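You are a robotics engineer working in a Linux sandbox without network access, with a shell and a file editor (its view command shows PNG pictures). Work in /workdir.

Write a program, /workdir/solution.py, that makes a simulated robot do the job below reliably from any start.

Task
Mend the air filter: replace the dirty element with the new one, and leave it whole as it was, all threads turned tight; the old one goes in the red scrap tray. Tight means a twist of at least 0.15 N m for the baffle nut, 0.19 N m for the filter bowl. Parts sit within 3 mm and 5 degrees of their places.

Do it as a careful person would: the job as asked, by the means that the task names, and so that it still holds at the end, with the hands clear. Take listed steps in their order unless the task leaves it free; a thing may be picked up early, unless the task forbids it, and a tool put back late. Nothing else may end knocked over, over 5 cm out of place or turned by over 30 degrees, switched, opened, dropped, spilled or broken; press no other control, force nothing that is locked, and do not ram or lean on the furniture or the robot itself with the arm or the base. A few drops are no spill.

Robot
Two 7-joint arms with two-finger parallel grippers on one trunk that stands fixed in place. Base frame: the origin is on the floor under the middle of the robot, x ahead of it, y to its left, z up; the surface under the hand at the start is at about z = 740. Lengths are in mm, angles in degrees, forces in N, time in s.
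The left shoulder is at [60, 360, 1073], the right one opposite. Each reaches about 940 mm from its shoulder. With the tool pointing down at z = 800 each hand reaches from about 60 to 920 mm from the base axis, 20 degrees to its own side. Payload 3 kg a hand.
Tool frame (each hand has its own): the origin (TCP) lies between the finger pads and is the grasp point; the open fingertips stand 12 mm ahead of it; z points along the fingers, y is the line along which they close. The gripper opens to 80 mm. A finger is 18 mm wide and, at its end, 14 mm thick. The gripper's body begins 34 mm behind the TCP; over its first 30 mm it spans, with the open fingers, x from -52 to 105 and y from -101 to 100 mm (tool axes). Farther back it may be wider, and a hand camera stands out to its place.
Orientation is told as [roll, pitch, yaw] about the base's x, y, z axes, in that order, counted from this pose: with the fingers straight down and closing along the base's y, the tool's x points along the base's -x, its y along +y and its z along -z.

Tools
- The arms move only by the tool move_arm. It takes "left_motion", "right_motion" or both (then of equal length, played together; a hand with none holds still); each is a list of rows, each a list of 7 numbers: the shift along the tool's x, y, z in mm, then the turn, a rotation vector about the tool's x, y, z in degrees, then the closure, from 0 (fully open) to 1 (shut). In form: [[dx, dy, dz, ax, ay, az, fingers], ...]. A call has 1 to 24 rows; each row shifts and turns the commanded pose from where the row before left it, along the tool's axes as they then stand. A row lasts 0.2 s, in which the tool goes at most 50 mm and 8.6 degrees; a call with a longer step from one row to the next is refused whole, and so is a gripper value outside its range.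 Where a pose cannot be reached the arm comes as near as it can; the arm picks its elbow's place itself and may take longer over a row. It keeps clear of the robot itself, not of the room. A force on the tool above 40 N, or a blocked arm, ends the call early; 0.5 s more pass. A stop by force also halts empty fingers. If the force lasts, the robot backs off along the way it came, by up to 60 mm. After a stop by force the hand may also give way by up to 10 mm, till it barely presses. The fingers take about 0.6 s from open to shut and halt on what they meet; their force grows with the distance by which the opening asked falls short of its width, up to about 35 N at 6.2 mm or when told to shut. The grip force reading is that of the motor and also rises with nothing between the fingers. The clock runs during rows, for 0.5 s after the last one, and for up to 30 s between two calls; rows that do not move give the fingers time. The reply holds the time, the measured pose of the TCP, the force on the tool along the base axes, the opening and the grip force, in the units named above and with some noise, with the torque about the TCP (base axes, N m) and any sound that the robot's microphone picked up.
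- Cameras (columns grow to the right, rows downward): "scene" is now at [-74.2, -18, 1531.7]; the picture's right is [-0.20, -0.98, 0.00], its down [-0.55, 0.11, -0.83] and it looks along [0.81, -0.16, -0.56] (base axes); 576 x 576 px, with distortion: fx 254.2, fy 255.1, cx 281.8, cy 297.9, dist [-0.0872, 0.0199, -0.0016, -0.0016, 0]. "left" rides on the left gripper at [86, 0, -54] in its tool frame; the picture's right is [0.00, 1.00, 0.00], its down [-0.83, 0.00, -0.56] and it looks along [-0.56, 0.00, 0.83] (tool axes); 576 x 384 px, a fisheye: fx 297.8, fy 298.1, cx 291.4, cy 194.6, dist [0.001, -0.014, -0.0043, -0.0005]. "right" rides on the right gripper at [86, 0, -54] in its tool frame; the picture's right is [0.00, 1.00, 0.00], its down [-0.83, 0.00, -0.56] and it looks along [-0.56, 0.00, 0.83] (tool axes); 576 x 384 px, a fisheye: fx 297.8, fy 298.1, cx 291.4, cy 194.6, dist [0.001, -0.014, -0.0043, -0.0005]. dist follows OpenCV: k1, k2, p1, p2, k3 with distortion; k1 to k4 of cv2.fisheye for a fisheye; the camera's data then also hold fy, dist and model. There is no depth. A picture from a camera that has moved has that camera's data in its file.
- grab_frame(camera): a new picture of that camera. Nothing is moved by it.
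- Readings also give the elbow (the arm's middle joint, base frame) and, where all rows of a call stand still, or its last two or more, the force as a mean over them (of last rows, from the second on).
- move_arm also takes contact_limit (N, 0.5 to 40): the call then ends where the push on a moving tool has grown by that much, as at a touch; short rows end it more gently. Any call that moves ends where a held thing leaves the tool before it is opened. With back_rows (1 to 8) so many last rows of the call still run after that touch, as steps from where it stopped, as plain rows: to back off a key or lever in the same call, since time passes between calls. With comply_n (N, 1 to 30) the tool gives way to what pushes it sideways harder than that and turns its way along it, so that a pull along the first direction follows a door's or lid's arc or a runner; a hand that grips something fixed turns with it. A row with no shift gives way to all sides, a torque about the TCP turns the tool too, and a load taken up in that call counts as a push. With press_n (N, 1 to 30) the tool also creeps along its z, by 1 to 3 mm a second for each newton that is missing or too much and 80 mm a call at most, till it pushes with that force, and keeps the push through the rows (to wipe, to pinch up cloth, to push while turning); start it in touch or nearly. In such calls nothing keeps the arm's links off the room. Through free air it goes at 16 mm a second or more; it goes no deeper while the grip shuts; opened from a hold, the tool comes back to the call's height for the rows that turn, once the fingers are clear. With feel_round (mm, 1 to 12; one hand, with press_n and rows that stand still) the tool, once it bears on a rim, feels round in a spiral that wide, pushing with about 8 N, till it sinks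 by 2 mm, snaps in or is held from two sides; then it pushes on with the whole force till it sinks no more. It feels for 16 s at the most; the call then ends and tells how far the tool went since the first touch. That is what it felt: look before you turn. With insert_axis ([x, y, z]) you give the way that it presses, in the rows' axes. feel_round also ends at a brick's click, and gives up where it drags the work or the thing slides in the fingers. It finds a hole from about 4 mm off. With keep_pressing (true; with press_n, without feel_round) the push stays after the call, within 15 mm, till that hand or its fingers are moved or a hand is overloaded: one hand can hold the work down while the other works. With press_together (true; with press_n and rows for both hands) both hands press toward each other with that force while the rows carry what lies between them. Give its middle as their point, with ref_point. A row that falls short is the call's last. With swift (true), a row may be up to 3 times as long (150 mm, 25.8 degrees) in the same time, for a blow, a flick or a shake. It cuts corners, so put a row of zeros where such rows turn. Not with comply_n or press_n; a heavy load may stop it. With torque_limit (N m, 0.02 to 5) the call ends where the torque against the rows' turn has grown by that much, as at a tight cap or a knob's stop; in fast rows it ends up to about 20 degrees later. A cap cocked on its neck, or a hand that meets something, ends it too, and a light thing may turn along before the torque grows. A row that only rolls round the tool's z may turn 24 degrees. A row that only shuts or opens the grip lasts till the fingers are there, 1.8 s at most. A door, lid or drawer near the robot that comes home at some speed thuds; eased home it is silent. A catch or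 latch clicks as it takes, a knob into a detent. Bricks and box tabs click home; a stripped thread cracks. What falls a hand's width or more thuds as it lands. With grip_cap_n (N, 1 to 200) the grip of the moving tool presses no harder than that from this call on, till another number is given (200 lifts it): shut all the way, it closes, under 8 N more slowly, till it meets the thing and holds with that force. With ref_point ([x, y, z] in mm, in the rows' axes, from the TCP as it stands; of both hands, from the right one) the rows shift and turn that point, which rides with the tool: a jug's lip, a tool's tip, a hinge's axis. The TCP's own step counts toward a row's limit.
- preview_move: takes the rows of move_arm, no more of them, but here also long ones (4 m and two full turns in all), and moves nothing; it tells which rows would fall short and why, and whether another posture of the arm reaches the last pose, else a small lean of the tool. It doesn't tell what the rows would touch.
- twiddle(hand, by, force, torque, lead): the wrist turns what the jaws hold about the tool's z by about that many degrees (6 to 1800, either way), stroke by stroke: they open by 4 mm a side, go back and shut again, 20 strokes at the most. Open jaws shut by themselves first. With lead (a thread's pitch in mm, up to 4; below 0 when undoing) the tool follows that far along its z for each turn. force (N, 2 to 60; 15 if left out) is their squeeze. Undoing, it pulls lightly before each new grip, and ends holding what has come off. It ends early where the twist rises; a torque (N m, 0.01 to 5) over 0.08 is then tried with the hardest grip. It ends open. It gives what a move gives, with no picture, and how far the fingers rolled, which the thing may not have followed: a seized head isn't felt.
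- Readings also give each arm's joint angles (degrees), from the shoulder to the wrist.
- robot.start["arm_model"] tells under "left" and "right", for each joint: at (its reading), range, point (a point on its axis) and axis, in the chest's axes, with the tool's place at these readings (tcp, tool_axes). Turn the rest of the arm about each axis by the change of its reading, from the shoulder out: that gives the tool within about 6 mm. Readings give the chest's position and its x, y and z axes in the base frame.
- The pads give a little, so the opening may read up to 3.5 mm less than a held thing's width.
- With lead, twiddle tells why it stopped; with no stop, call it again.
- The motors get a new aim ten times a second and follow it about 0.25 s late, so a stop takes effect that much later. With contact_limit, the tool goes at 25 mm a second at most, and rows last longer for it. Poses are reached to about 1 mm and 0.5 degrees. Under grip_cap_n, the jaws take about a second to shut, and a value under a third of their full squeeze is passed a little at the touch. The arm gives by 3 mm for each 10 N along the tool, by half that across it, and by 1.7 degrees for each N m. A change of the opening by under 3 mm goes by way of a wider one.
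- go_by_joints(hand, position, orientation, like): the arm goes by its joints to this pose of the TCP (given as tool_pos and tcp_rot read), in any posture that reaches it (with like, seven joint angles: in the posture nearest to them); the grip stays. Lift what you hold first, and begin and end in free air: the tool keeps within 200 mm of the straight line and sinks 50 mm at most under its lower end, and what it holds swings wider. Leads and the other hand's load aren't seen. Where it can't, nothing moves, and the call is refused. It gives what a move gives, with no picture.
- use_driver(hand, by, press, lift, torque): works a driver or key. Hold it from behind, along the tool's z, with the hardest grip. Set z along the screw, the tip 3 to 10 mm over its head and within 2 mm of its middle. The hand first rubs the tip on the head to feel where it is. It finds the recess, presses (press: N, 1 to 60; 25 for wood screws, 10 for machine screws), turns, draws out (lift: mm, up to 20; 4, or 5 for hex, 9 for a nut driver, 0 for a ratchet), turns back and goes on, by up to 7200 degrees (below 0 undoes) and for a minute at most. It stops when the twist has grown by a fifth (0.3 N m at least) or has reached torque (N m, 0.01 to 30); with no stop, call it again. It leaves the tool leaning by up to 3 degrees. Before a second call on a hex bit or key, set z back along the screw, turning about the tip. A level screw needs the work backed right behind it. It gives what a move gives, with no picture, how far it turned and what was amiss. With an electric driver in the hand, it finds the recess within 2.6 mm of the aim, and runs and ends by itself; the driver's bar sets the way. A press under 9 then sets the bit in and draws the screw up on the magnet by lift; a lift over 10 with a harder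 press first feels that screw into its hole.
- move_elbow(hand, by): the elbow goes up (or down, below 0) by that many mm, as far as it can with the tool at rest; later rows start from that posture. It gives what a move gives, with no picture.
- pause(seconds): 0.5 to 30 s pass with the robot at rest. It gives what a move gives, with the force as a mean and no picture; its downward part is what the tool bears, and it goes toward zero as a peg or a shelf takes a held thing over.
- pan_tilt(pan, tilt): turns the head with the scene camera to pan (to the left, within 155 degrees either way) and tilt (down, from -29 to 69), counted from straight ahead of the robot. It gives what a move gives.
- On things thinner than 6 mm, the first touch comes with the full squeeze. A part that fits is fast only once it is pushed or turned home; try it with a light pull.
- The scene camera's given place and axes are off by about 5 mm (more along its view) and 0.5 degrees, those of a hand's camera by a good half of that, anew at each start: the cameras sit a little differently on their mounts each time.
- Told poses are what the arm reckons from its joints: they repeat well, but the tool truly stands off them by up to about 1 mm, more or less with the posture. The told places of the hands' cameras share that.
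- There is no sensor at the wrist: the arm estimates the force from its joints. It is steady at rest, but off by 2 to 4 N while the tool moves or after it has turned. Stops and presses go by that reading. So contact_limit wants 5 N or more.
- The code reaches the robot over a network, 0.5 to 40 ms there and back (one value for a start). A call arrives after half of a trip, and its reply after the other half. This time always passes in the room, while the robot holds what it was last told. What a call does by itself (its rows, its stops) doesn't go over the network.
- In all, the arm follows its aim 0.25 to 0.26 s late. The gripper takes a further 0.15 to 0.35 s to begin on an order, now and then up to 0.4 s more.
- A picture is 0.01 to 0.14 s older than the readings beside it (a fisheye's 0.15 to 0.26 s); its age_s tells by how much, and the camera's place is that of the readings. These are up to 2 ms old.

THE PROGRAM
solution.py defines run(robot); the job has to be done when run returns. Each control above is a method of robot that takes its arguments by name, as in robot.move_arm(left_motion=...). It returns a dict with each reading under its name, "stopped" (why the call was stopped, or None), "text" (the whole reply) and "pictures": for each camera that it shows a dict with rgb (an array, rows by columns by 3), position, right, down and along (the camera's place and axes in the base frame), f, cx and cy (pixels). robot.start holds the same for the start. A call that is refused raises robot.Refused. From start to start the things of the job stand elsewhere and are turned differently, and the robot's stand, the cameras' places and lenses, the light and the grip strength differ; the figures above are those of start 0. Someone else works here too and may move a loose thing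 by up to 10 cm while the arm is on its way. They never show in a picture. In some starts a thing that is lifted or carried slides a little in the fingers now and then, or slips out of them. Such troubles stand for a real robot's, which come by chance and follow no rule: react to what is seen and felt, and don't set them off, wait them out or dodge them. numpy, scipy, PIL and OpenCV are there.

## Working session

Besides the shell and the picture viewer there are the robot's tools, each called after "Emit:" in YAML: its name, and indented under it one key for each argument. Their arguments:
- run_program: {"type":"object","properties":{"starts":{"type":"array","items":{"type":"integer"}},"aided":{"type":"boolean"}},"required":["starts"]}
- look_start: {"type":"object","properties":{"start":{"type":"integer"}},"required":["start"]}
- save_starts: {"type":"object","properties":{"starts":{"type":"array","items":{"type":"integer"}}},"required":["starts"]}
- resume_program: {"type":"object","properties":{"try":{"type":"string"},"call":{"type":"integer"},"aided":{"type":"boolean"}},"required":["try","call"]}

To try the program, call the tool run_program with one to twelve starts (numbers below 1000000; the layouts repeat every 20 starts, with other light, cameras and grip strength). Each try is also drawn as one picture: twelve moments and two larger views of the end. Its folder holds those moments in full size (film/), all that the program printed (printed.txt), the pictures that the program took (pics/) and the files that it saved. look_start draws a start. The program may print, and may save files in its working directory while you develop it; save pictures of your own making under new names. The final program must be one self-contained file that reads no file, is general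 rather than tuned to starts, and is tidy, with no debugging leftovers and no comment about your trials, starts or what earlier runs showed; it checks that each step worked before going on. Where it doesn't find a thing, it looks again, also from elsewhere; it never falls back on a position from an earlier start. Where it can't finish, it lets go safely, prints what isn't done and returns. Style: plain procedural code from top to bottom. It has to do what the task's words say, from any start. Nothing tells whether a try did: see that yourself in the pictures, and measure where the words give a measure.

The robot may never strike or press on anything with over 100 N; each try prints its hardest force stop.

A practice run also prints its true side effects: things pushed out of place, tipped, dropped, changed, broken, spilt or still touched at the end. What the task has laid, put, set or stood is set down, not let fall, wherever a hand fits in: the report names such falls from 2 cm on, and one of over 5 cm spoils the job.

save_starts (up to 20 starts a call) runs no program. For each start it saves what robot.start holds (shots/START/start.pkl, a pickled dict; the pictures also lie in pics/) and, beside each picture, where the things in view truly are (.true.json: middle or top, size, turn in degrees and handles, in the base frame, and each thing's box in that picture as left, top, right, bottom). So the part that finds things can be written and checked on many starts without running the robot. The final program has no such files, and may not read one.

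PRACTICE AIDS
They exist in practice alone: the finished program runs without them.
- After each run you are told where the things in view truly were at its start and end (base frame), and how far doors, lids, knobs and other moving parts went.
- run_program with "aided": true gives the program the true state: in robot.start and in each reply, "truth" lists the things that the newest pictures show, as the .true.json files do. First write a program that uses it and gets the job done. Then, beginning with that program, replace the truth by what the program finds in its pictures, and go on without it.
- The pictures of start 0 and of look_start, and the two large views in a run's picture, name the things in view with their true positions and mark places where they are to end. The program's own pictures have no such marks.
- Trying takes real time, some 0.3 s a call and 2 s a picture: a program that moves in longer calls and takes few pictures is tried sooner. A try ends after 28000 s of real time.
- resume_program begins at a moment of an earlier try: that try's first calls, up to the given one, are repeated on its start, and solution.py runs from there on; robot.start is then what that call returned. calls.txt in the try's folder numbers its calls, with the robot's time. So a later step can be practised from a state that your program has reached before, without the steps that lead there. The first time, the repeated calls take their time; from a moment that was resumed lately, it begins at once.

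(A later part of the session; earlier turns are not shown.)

```bash
cd /workdir && ls && cat motion1.py && cat vis0.py && cat vis1.py && cat t2.py && cat tr.py
```

```text
lib0.py
mont.py
motion1.py
parts
pics
runs
shots
smont.py
solution.py
start0
t1.py
t2.py
tr.py
vis0.py
vis1.py
import numpy as np, cv2, pickle
from scipy.spatial.transform import Rotation as Rot
DOWN=np.diag([-1.,1.,-1.])
SH={'left':np.array([60,360.]),'right':np.array([60,-360.])}
S={'grip':{'left':0,'right':0},'yaw':{'left':0,'right':0},'n':0,'watch':[]}
def tru(r):
    t=r.get('truth') or []
    if isinstance(t,dict): t=t.get('things',t)
    return {x['name']:x for x in t if 'centre' in x}
def log(h,tag):
    r=S['r']
    extra=[l[:110] for l in r['text'].split('\n') if not l.startswith(('left_','right_','chest','head','clock','truth','stops so')) and 'joints allow' not in l]
    print(S['n'],r['clock'],h[0],tag,r[h+'_tool_pos'],r[h+'_tcp_rot'],'F',r[h+'_wrist_force'],'Tz',r[h+'_wrist_torque'][2],'w',r[h+'_grip_width'],'j7',r[h+'_joint angles'][6],extra or '', *[(n.split()[-1] if 'elem' not in n else n[:3],*[int(a) for a in x['centre']],int(x['yaw']),x['tilt']) for n,x in tru(r).items() if n in S['watch']])
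def ori(yaw=0,pitch=0,roll=0):
    return Rot.from_euler('xyz',[roll,pitch,yaw],degrees=True).as_matrix()@DOWN
def pos(h): return np.array(S['r'][h+'_tool_pos'],float)
def ang(h):
    ro,pi,ya=S['r'][h+'_tcp_rot']
    j7=S['r'][h+'_joint angles'][6]
    guess=(j7-25) if h=='left' else (25-j7)
    return np.array([guess+(ya-guess+180)%360-180,pi,ro])
def width(h): return S['r'][h+'_grip_width']
def play(robot,h,rows,**kw):
    for i in range(0,len(rows),24):
        S['r']=robot.move_arm(**{h+'_motion':[[float(a) for a in r] for r in rows[i:i+24]]},**kw); S['n']+=1
        if S['r']['stopped']: break
    S['grip'][h]=rows[-1][6]
    return S['r']['stopped']
def go(robot,h,p,yaw=None,lean=0,step=40,**kw):
    p0,a0=pos(h),ang(h)
    p=np.array(p,float); a=np.array([a0[0] if yaw is None else yaw,lean,0])
    n=max(1,int(np.ceil(max(np.linalg.norm(p-p0)/step,np.linalg.norm(a-a0)/8))))
    rows=[]
    for i in range(n):
        Ra,Rb=ori(*(a0+(a-a0)*i/n)),ori(*(a0+(a-a0)*(i+1)/n))
        rows.append([*(Ra.T@(p-p0)/n),*Rot.from_matrix(Ra.T@Rb).as_rotvec(degrees=True),S['grip'][h]])
    return play(robot,h,rows,**kw)
def settle(robot,h,p,yaw=None,**kw):
    for k in range(4):
        st=go(robot,h,p,yaw,**kw)
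        if st or (np.abs(pos(h)-p).max()<0.5 and np.abs(ang(h)[1:]).max()<0.35): break
    return st
def griprow(w): return [0,0,0,0,0,0,1-w/80]
def grip(robot,h,w,**kw): return play(robot,h,[griprow(w)],**kw)
def rollrows(deg,g,lead=0,rate=23.5):
    n=max(1,int(np.ceil(abs(deg)/rate)))
    return [[0,0,lead*deg/360/n,0,0,deg/n,g]]*n
def rollto(robot,h,yaw): return play(robot,h,rollrows(ang(h)[0]-yaw,S['grip'][h]))
def span(h):
    j7=S['r'][h+'_joint angles'][6]; y=ang(h)[0]
    mid=y+(-45-j7)*(1 if h=='left' else -1)
    return mid-150,mid+150
def snap(robot,cam,tag):
    r=robot.grab_frame(camera=cam); S['n']+=1
    pickle.dump({'pic':r['pictures'][cam],'truth':tru(r),'cam':cam,'read':{k:v for k,v in S['r'].items() if k.startswith(('left_','right_'))}},open(f"snap_{S['n']:03d}_{tag}.pkl",'wb'))
    S.setdefault('T',{}).update(tru(r))
    return S['T']
def where(robot,h,name,tag):
    return np.array(snap(robot,h,tag)[name]['centre'])
PART={'filter bowl':dict(w=48,pitch=2,turns=2,z=856,foot=792,clear=872),'baffle nut':dict(w=26,pitch=1,turns=6,z=859.5,foot=843,clear=863),
 'dirty element':dict(w=26,z=832,foot=807,clear=863),'new element':dict(w=26,z=832,foot=807,clear=863)}
def free(robot,h):
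    st=play(robot,h,[[0,0,-1.5,0,0,0,1]]*4,contact_limit=8); log(h,'tug')
    return not st
def unscrew(robot,h,name):
    P=PART[name]; lo,hi=span(h)
    rollto(robot,h,lo)
    settle(robot,h,[*S['axis'],P['z']],step=20); log(h,'at')
    total=P['turns']*360+25; n=int(np.ceil(total/300)); st=total/n; seen=[]
    for k in range(n+2):
        up=0 if k==0 else 1.5
        grip(robot,h,0); log(h,'shut'); seen.append(pos(h)[:2])
        play(robot,h,[[0,0,-up,0,0,0,1]]+rollrows(-st,1,P['pitch'])); log(h,'undo')
        if k>=n-1 and free(robot,h): break
        seen.append(pos(h)[:2])
        g=1-(P['w']+14)/80
        play(robot,h,[[0,0,up,0,0,0,1],griprow(P['w']+14)]+rollrows(st,g))
    print('axis',S['axis'],np.mean(seen,0),np.std(seen,0)); S['axis']=np.mean(seen,0)
def held(h,name): return abs(width(h)-PART[name]['w'])<4
def putdown(robot,h,name,xy,floor=740):
    P=PART[name]; hz=P['z']-P['foot']
    if go(robot,h,[*xy,pos(h)[2]],0): log(h,'LOST'); return False
    snap(robot,h,'carry_'+name[:3])
    if go(robot,h,[*xy,floor+hz+20],0): log(h,'LOST'); return False
    go(robot,h,[*xy,floor+hz-5],0,step=3,contact_limit=6); log(h,'down')
    ok=held(h,name)
    grip(robot,h,P['w']+26)
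    go(robot,h,[*xy,floor+hz+70]); log(h,'left it'); snap(robot,h,'parked_'+name[:3])
    go(robot,h,[*xy,915])
    return ok
def pick(robot,h,name):
    P=PART[name]; hz=P['z']-P['foot']
    c=np.array(S['T'][name]['centre'])
    S['grip'][h]=1-min(80,P['w']+30)/80
    go(robot,h,[*pos(h)[:2],max(915,pos(h)[2])])
    for k in range(3):
        go(robot,h,[*c[:2],915],0)
        c=where(robot,h,name,'far_'+name[:3]); foot=S['T'][name]['foot_top_z'][0]
        if S['T'][name]['tilt']>10: raise RuntimeError('fell over %s'%S['T'][name])
        go(robot,h,[*c[:2],915],0)
        go(robot,h,[*c[:2],foot+hz+50],0)
        c2=where(robot,h,name,'near_'+name[:3])
        if np.linalg.norm(c2-c)<5: break
        print('MOVED',c,c2); c=c2; go(robot,h,[*pos(h)[:2],915])
    settle(robot,h,[*(c[:2]+(S['off'] if h==S['hand'] else 0)),foot+hz],0,step=20)
    grip(robot,h,0); log(h,'picked'); snap(robot,h,'grip_'+name[:3])
def lift(robot,h,name):
    P=PART[name]; hz=P['z']-P['foot']
    st=go(robot,h,[*pos(h)[:2],P['clear']+hz],step=15); log(h,'lifted')
    if not st and abs(ang(h)[0])>20: st=rollto(robot,h,0); log(h,'rolled')
    if not st: snap(robot,h,'held_'+name[:3])
    return not st and held(h,name)
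def fetch(robot,h,name):
    for k in range(5):
        pick(robot,h,name)
        if lift(robot,h,name) and not settle(robot,h,[*S['axis'],pos(h)[2]],0): 
            log(h,'over'); snap(robot,h,'over_'+name[:3]); return
        log(h,'LOST')
def rest(robot,h):
    go(robot,h,[*pos(h)[:2],max(960,pos(h)[2])])
    go(robot,h,[480,400 if h=='left' else -400,1050],0)
def reach(h,xy): return np.linalg.norm(np.array(xy[:2])-SH[h])
def first_half(robot):
    S['r']=robot.start; S['T']=tru(robot.start)
    c=np.array(S['T']['filter head']['centre'])
    h=S['hand']='left' if c[1]>0 else 'right'; o='right' if h=='left' else 'left'
    go(robot,'left',[c[0]-90,c[1]+230,1060],0); snap(robot,'left','survey')
    go(robot,'right',[c[0]-90,c[1]-230,1060],0); snap(robot,'right','survey')
    rest(robot,o)
    go(robot,h,[*c[:2],930],0); c=where(robot,h,'filter head','plate')
    lo,hi=span(h); print('span',lo,hi)
    for y in (lo+240,lo+120,lo):
        rollto(robot,h,y); c=where(robot,h,'filter head','plate'); log(h,'look')
    S['axis']=c[:2]
    e=np.array(S['T']['new element']['centre'])
    spots={'filter bowl':c[:2]+[-200,-130],'baffle nut':c[:2]+[-125,10]}
    for name in ('filter bowl','baffle nut'):
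        S['watch']=[name,'filter head']
        if name=='baffle nut': go(robot,h,[*S['axis'],915],0); snap(robot,h,'nut_on')
        unscrew(robot,h,name); S['off']=S['axis']-c[:2]
        while not (lift(robot,h,name) and putdown(robot,h,name,spots[name])):
            snap(robot,h,'lost'); pick(robot,h,name)
    name='dirty element'; S['watch']=[name]
    tray=np.array(S['T']['red scrap tray']['centre'])
    mid=c[:2]+[-220,40]
    def carry(hh,name,xy,floor):
        pick(robot,hh,name)
        while not (lift(robot,hh,name) and putdown(robot,hh,name,xy,floor)):
            snap(robot,hh,'lost'); pick(robot,hh,name)
    if reach(h,tray)<765: carry(h,name,tray[:2],745)
    else:
        if reach(o,c)>765: carry(h,name,mid,740)
        rest(robot,h); carry(o,name,tray[:2],745); rest(robot,o)
    name='new element'; S['watch']=[name]
    if reach(h,S['T'][name]['centre'])>765:
        rest(robot,h); carry(o,name,mid,740); rest(robot,o)
    fetch(robot,h,name)
    go(robot,h,[*S['axis'],828],0,step=4,contact_limit=6); log(h,'insert')
    if pos(h)[2]>860: raise RuntimeError('not on')
    grip(robot,h,50); go(robot,h,[*S['axis'],915]); snap(robot,h,'new_on'); log(h,'done')
def screw(robot,h,name):
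    P=PART[name]; S['watch']=[name,'filter head']
    fetch(robot,h,name)
    lo,hi=span(h); rollto(robot,h,hi)
    z0=P['z']+P['pitch']*P['turns']
    settle(robot,h,[*S['axis'],z0+14],step=10); log(h,'above')
    go(robot,h,[*S['axis'],z0-4],step=2,contact_limit=6); log(h,'touch')
    g=1-(P['w']+14)/80
    for k in range(5):
        play(robot,h,rollrows(60,1,P['pitch'])); log(h,'start')
    if free(robot,h): raise RuntimeError('not engaged')
    done=300; total=P['turns']*360-60
    while True:
        play(robot,h,[griprow(P['w']+14)]+rollrows(ang(h)[0]-hi,g))
        settle(robot,h,[*S['axis'],z0-done/360*P['pitch']])
        grip(robot,h,0); log(h,'shut')
        st=min(300,total-done)
        if st>0: play(robot,h,rollrows(st,1,P['pitch']),torque_limit=0.3); log(h,'run')
        done+=hi-ang(h)[0]
        if done>total-3 and ang(h)[0]-lo>120: break
    print('SLOW from call',S['n'],done)
    for k in range(12):
        play(robot,h,rollrows(6,1,P['pitch'],3)); log(h,'slow')
    grip(robot,h,P['w']+26); go(robot,h,[*S['axis'],930]); rollto(robot,h,0); snap(robot,h,'screwed_'+name[:3]); log(h,'end')
def short(h,tag):
    r=S['r']; T=tru(r)
    extra=[l[:100] for l in r['text'].split('\n') if not l.startswith(('left_','right_','chest','head','clock','truth','stops so')) and 'joints allow' not in l]
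    print(tag,r['clock'],r[h+'_tool_pos'][2],r[h+'_tcp_rot'][2],'Tz',r[h+'_wrist_torque'][2],'w',r[h+'_grip_width'],*[(int(T[n]['centre'][2]),int(T[n]['yaw'])) for n in S['watch'] if n in T],extra or '')
import numpy as np, cv2, pickle, glob
from scipy.spatial.transform import Rotation
from scipy.optimize import least_squares
from scipy import ndimage
BENCH=740.
def project(pic, points):
    q=(np.asarray(points,float)-pic['position'])@np.array([pic['right'],pic['down'],pic['along']]).T
    k=pic['dist']
    if pic['model']=='fisheye':
        r=np.hypot(q[...,0],q[...,1])+1e-9
        t=np.minimum(np.arctan2(r,q[...,2]),1.4)
        s=t*(1+k[0]*t**2+k[1]*t**4+k[2]*t**6+k[3]*t**8)/r
        x,y=q[...,0]*s,q[...,1]*s
    else:
        z=np.maximum(q[...,2],1.)
        a,b=q[...,0]/z,q[...,1]/z
        r2=np.minimum(a*a+b*b,4)
        s=1+k[0]*r2+k[1]*r2**2+k[4]*r2**3
        x=a*s+2*k[2]*a*b+k[3]*(r2+2*a*a); y=b*s+k[2]*(r2+2*b*b)+2*k[3]*a*b
    return np.stack([pic['f']*x+pic['cx'],pic['fy']*y+pic['cy']],-1)
def sample(img,uv,fill=np.nan):
    uv=uv.astype(np.float32)
    return cv2.remap(img,uv[...,0],uv[...,1],cv2.INTER_LINEAR,borderValue=(fill,)*3)
def grid(x0,x1,y0,y1,z,step):
    x,y=np.mgrid[x0:x1:step,y0:y1:step]
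    return np.stack([x,y,np.full(x.shape,z)],-1).astype(float)
def load(f): return pickle.load(open(f,'rb'))
from vis0 import *
PLATE_HALF=np.array([55.,70.]); PLATE_TOP=750.
def spin(yaw):
    c,s=np.cos(np.radians(yaw)),np.sin(np.radians(yaw)); return np.array([[c,-s],[s,c]])
def prepare(pic):
    pic=dict(pic)
    rgb=cv2.GaussianBlur(pic['rgb'].astype(np.float32),(0,0),0.6)+4
    v=sample(rgb,project(pic,grid(300,800,-450,450,BENCH,10))).reshape(-1,3)
    v=v[np.isfinite(v[:,0])]
    l=v.sum(1); lo,hi=np.percentile(l,[45,85])
    pic['tone']=np.log(rgb/np.median(v[(l>=lo)&(l<=hi)],0))
    return pic
def is_green(t):
    r,g,b=np.moveaxis(t,-1,0)
    return (g<-0.3)&(g-r>0.1)&(np.abs(b-g)<0.15)
def spot_plate(pics):
    G=grid(300,950,-450,450,PLATE_TOP-2,4)
    views=[sample(p['tone'],project(p,G)) for p in pics]
    count=np.maximum(sum(np.isfinite(v[...,0])&(v[...,1]>-2.5) for v in views),1)
    green=(sum(is_green(v)*1. for v in views)/count).astype(np.float32)
    light=(sum((v.min(-1)>-0.3)*1. for v in views)/count).astype(np.float32)
    best=(0,None)
    for yaw in range(-90,90,10):
        out=(np.abs(grid(-120,121,-120,121,0,4)[...,:2]@spin(yaw))-PLATE_HALF).max(-1)
        a=((out<0)&(out>-20))*1.; b=((out>2)&(out<22))*1.
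        sc=cv2.filter2D(green,-1,a/a.sum())*cv2.filter2D(light,-1,b/b.sum())
        if sc.max()>best[0]: best=(sc.max(),np.array([*G.reshape(-1,3)[sc.argmax(),:2],yaw]))
    return best
def rays(pic,uv):
    xy=(np.asarray(uv,float)-[pic['cx'],pic['cy']])/[pic['f'],pic['fy']]
    d=np.linalg.norm(xy,axis=-1,keepdims=True)+1e-9; t=d; k=pic['dist']
    for _ in range(8): t=d/(1+k[0]*t**2+k[1]*t**4+k[2]*t**6+k[3]*t**8)
    return np.concatenate([xy/d*np.sin(t),np.cos(t)],-1)@np.array([pic['right'],pic['down'],pic['along']])
def on_level(pic,uv,z):
    d=rays(pic,uv)
    return pic['position']+d*((z-pic['position'][2])/d[...,2])[...,None]
def remount(pic,fix):
    A=np.array([pic['right'],pic['down'],pic['along']])
    B=Rotation.from_rotvec(fix[3:],degrees=True).as_matrix()@A
    return dict(pic,position=pic['position']+fix[:3]@A,right=B[0],down=B[1],along=B[2])
def plate_edges(pic,plate,reach,top=None):
    found=[]
    offs=np.arange(-reach-4,reach+4.01,0.25)
    for axis in (0,1):
        for sign in (-1,1):
            normal=spin(plate[2])[:,axis]*sign; along=spin(plate[2])[:,1-axis]
            outside=(pic['position'][:2]-plate[:2])@normal>PLATE_HALF[axis]
            z=BENCH+FOOT if outside else PLATE_TOP
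            s=np.arange(-PLATE_HALF[1-axis]+8,PLATE_HALF[1-axis]-7,4)
            xy=plate[:2]+s[:,None,None]*along+(PLATE_HALF[axis]+offs)[None,:,None]*normal
            uv=project(pic,np.concatenate([xy,np.full(xy.shape[:2]+(1,),z)],-1))
            for line,t in zip(uv,sample(pic['tone'],uv)):
                if np.isnan(t).any(): continue
                slope=ndimage.gaussian_filter1d(np.exp(t.mean(1)),3,order=1)
                i=16+slope[16:-16].argmax()
                if is_green(t[i-16:i-10].mean(0)) and t[i+12].min()>-0.45 and t[i+12].mean()-t[i-12].mean()>0.35:
                    found.append([*line[i],z,axis,sign])
    return np.array(found).reshape(-1,5)
FOOT=0
def edge_misses(pic,edges,plate,dz=(0,0)):
    z=edges[:,2]+np.where(edges[:,2]>745,dz[0],dz[1])
    local=(on_level(pic,edges[:,:2],z)[:,:2]-plate[:2])@spin(plate[2])
    ax=edges[:,3].astype(int)
    return local[np.arange(len(ax)),ax]*edges[:,4]-PLATE_HALF[ax]
def fit_plate(pics,plate,free):
    x=np.array([*plate,0,0,0,0,0,0.])
    prior=np.array([2.5,2.5,3,.3,.3,.3])*(1 if free else 1e-3)
    for reach in (14,4):
        E=[plate_edges(remount(p,x[3:]),x[:3],reach) for p in pics]
        f=lambda x: np.concatenate([edge_misses(remount(p,x[3:]),e,x[:3]) for p,e in zip(pics,E)]+[x[3:]/prior*0.7])
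        r=least_squares(f,x,loss='soft_l1',f_scale=0.5); x=r.x
    return x,[len(e) for e in E],np.median(np.abs(r.fun)),E
from vis1 import *
from tr import truth
import time
np.set_printoptions(precision=2,suppress=True,linewidth=200)
for i in range(20):
    s=load(f'shots/{i}/start.pkl'); c=truth(i)['filter head']['centre']
    t=time.time(); P=[prepare(p) for p in s['pictures'].values()]
    sc,pl=spot_plate(P)
    print(i,round(sc,2),pl-[*c[:2],0],[(round(float(a),2),np.abs(b-[*c[:2],0]).max()) if b is not None else None for a,b in [spot_plate([p]) for p in P]])
for run in ['009_start4','009_start11']:
    D=[load(f) for f in sorted(glob.glob(f'runs/{run}/*plate.pkl'))]
    P=[prepare(d['pic']) for d in D]; c=D[0]['truth']['filter head']['centre']
    sv=[prepare(d['pic']) for d in map(load,glob.glob(f'runs/{run}/*survey.pkl')) if d['cam']==D[0]['cam']]
    for p in P: print(spot_plate([p]),*fit_plate([p],spot_plate([p])[1],False)[:3])
    for Q in (P,P[1:],P+sv):
        x,n,m,E=fit_plate(Q,[*c[:2],0],True); print(c,x,n,m)
    for p,e in zip(Q,E):
        r=edge_misses(remount(p,x[3:]),e,x[:3]); print([ (int(e[m][0,2]),round(float(np.median(r[m])),2)) for a in (0,1) for s in (-1,1) if (m:=(e[:,3]==a)&(e[:,4]==s)).any()])
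import json,glob
def truth(i):
    d={}
    for f in sorted(glob.glob(f'/workdir/shots/{i}/pics/*.true.json')):
        for x in json.load(open(f))['things']:
            if 'centre' in x: d.setdefault(x['name'],x)
    return d
```

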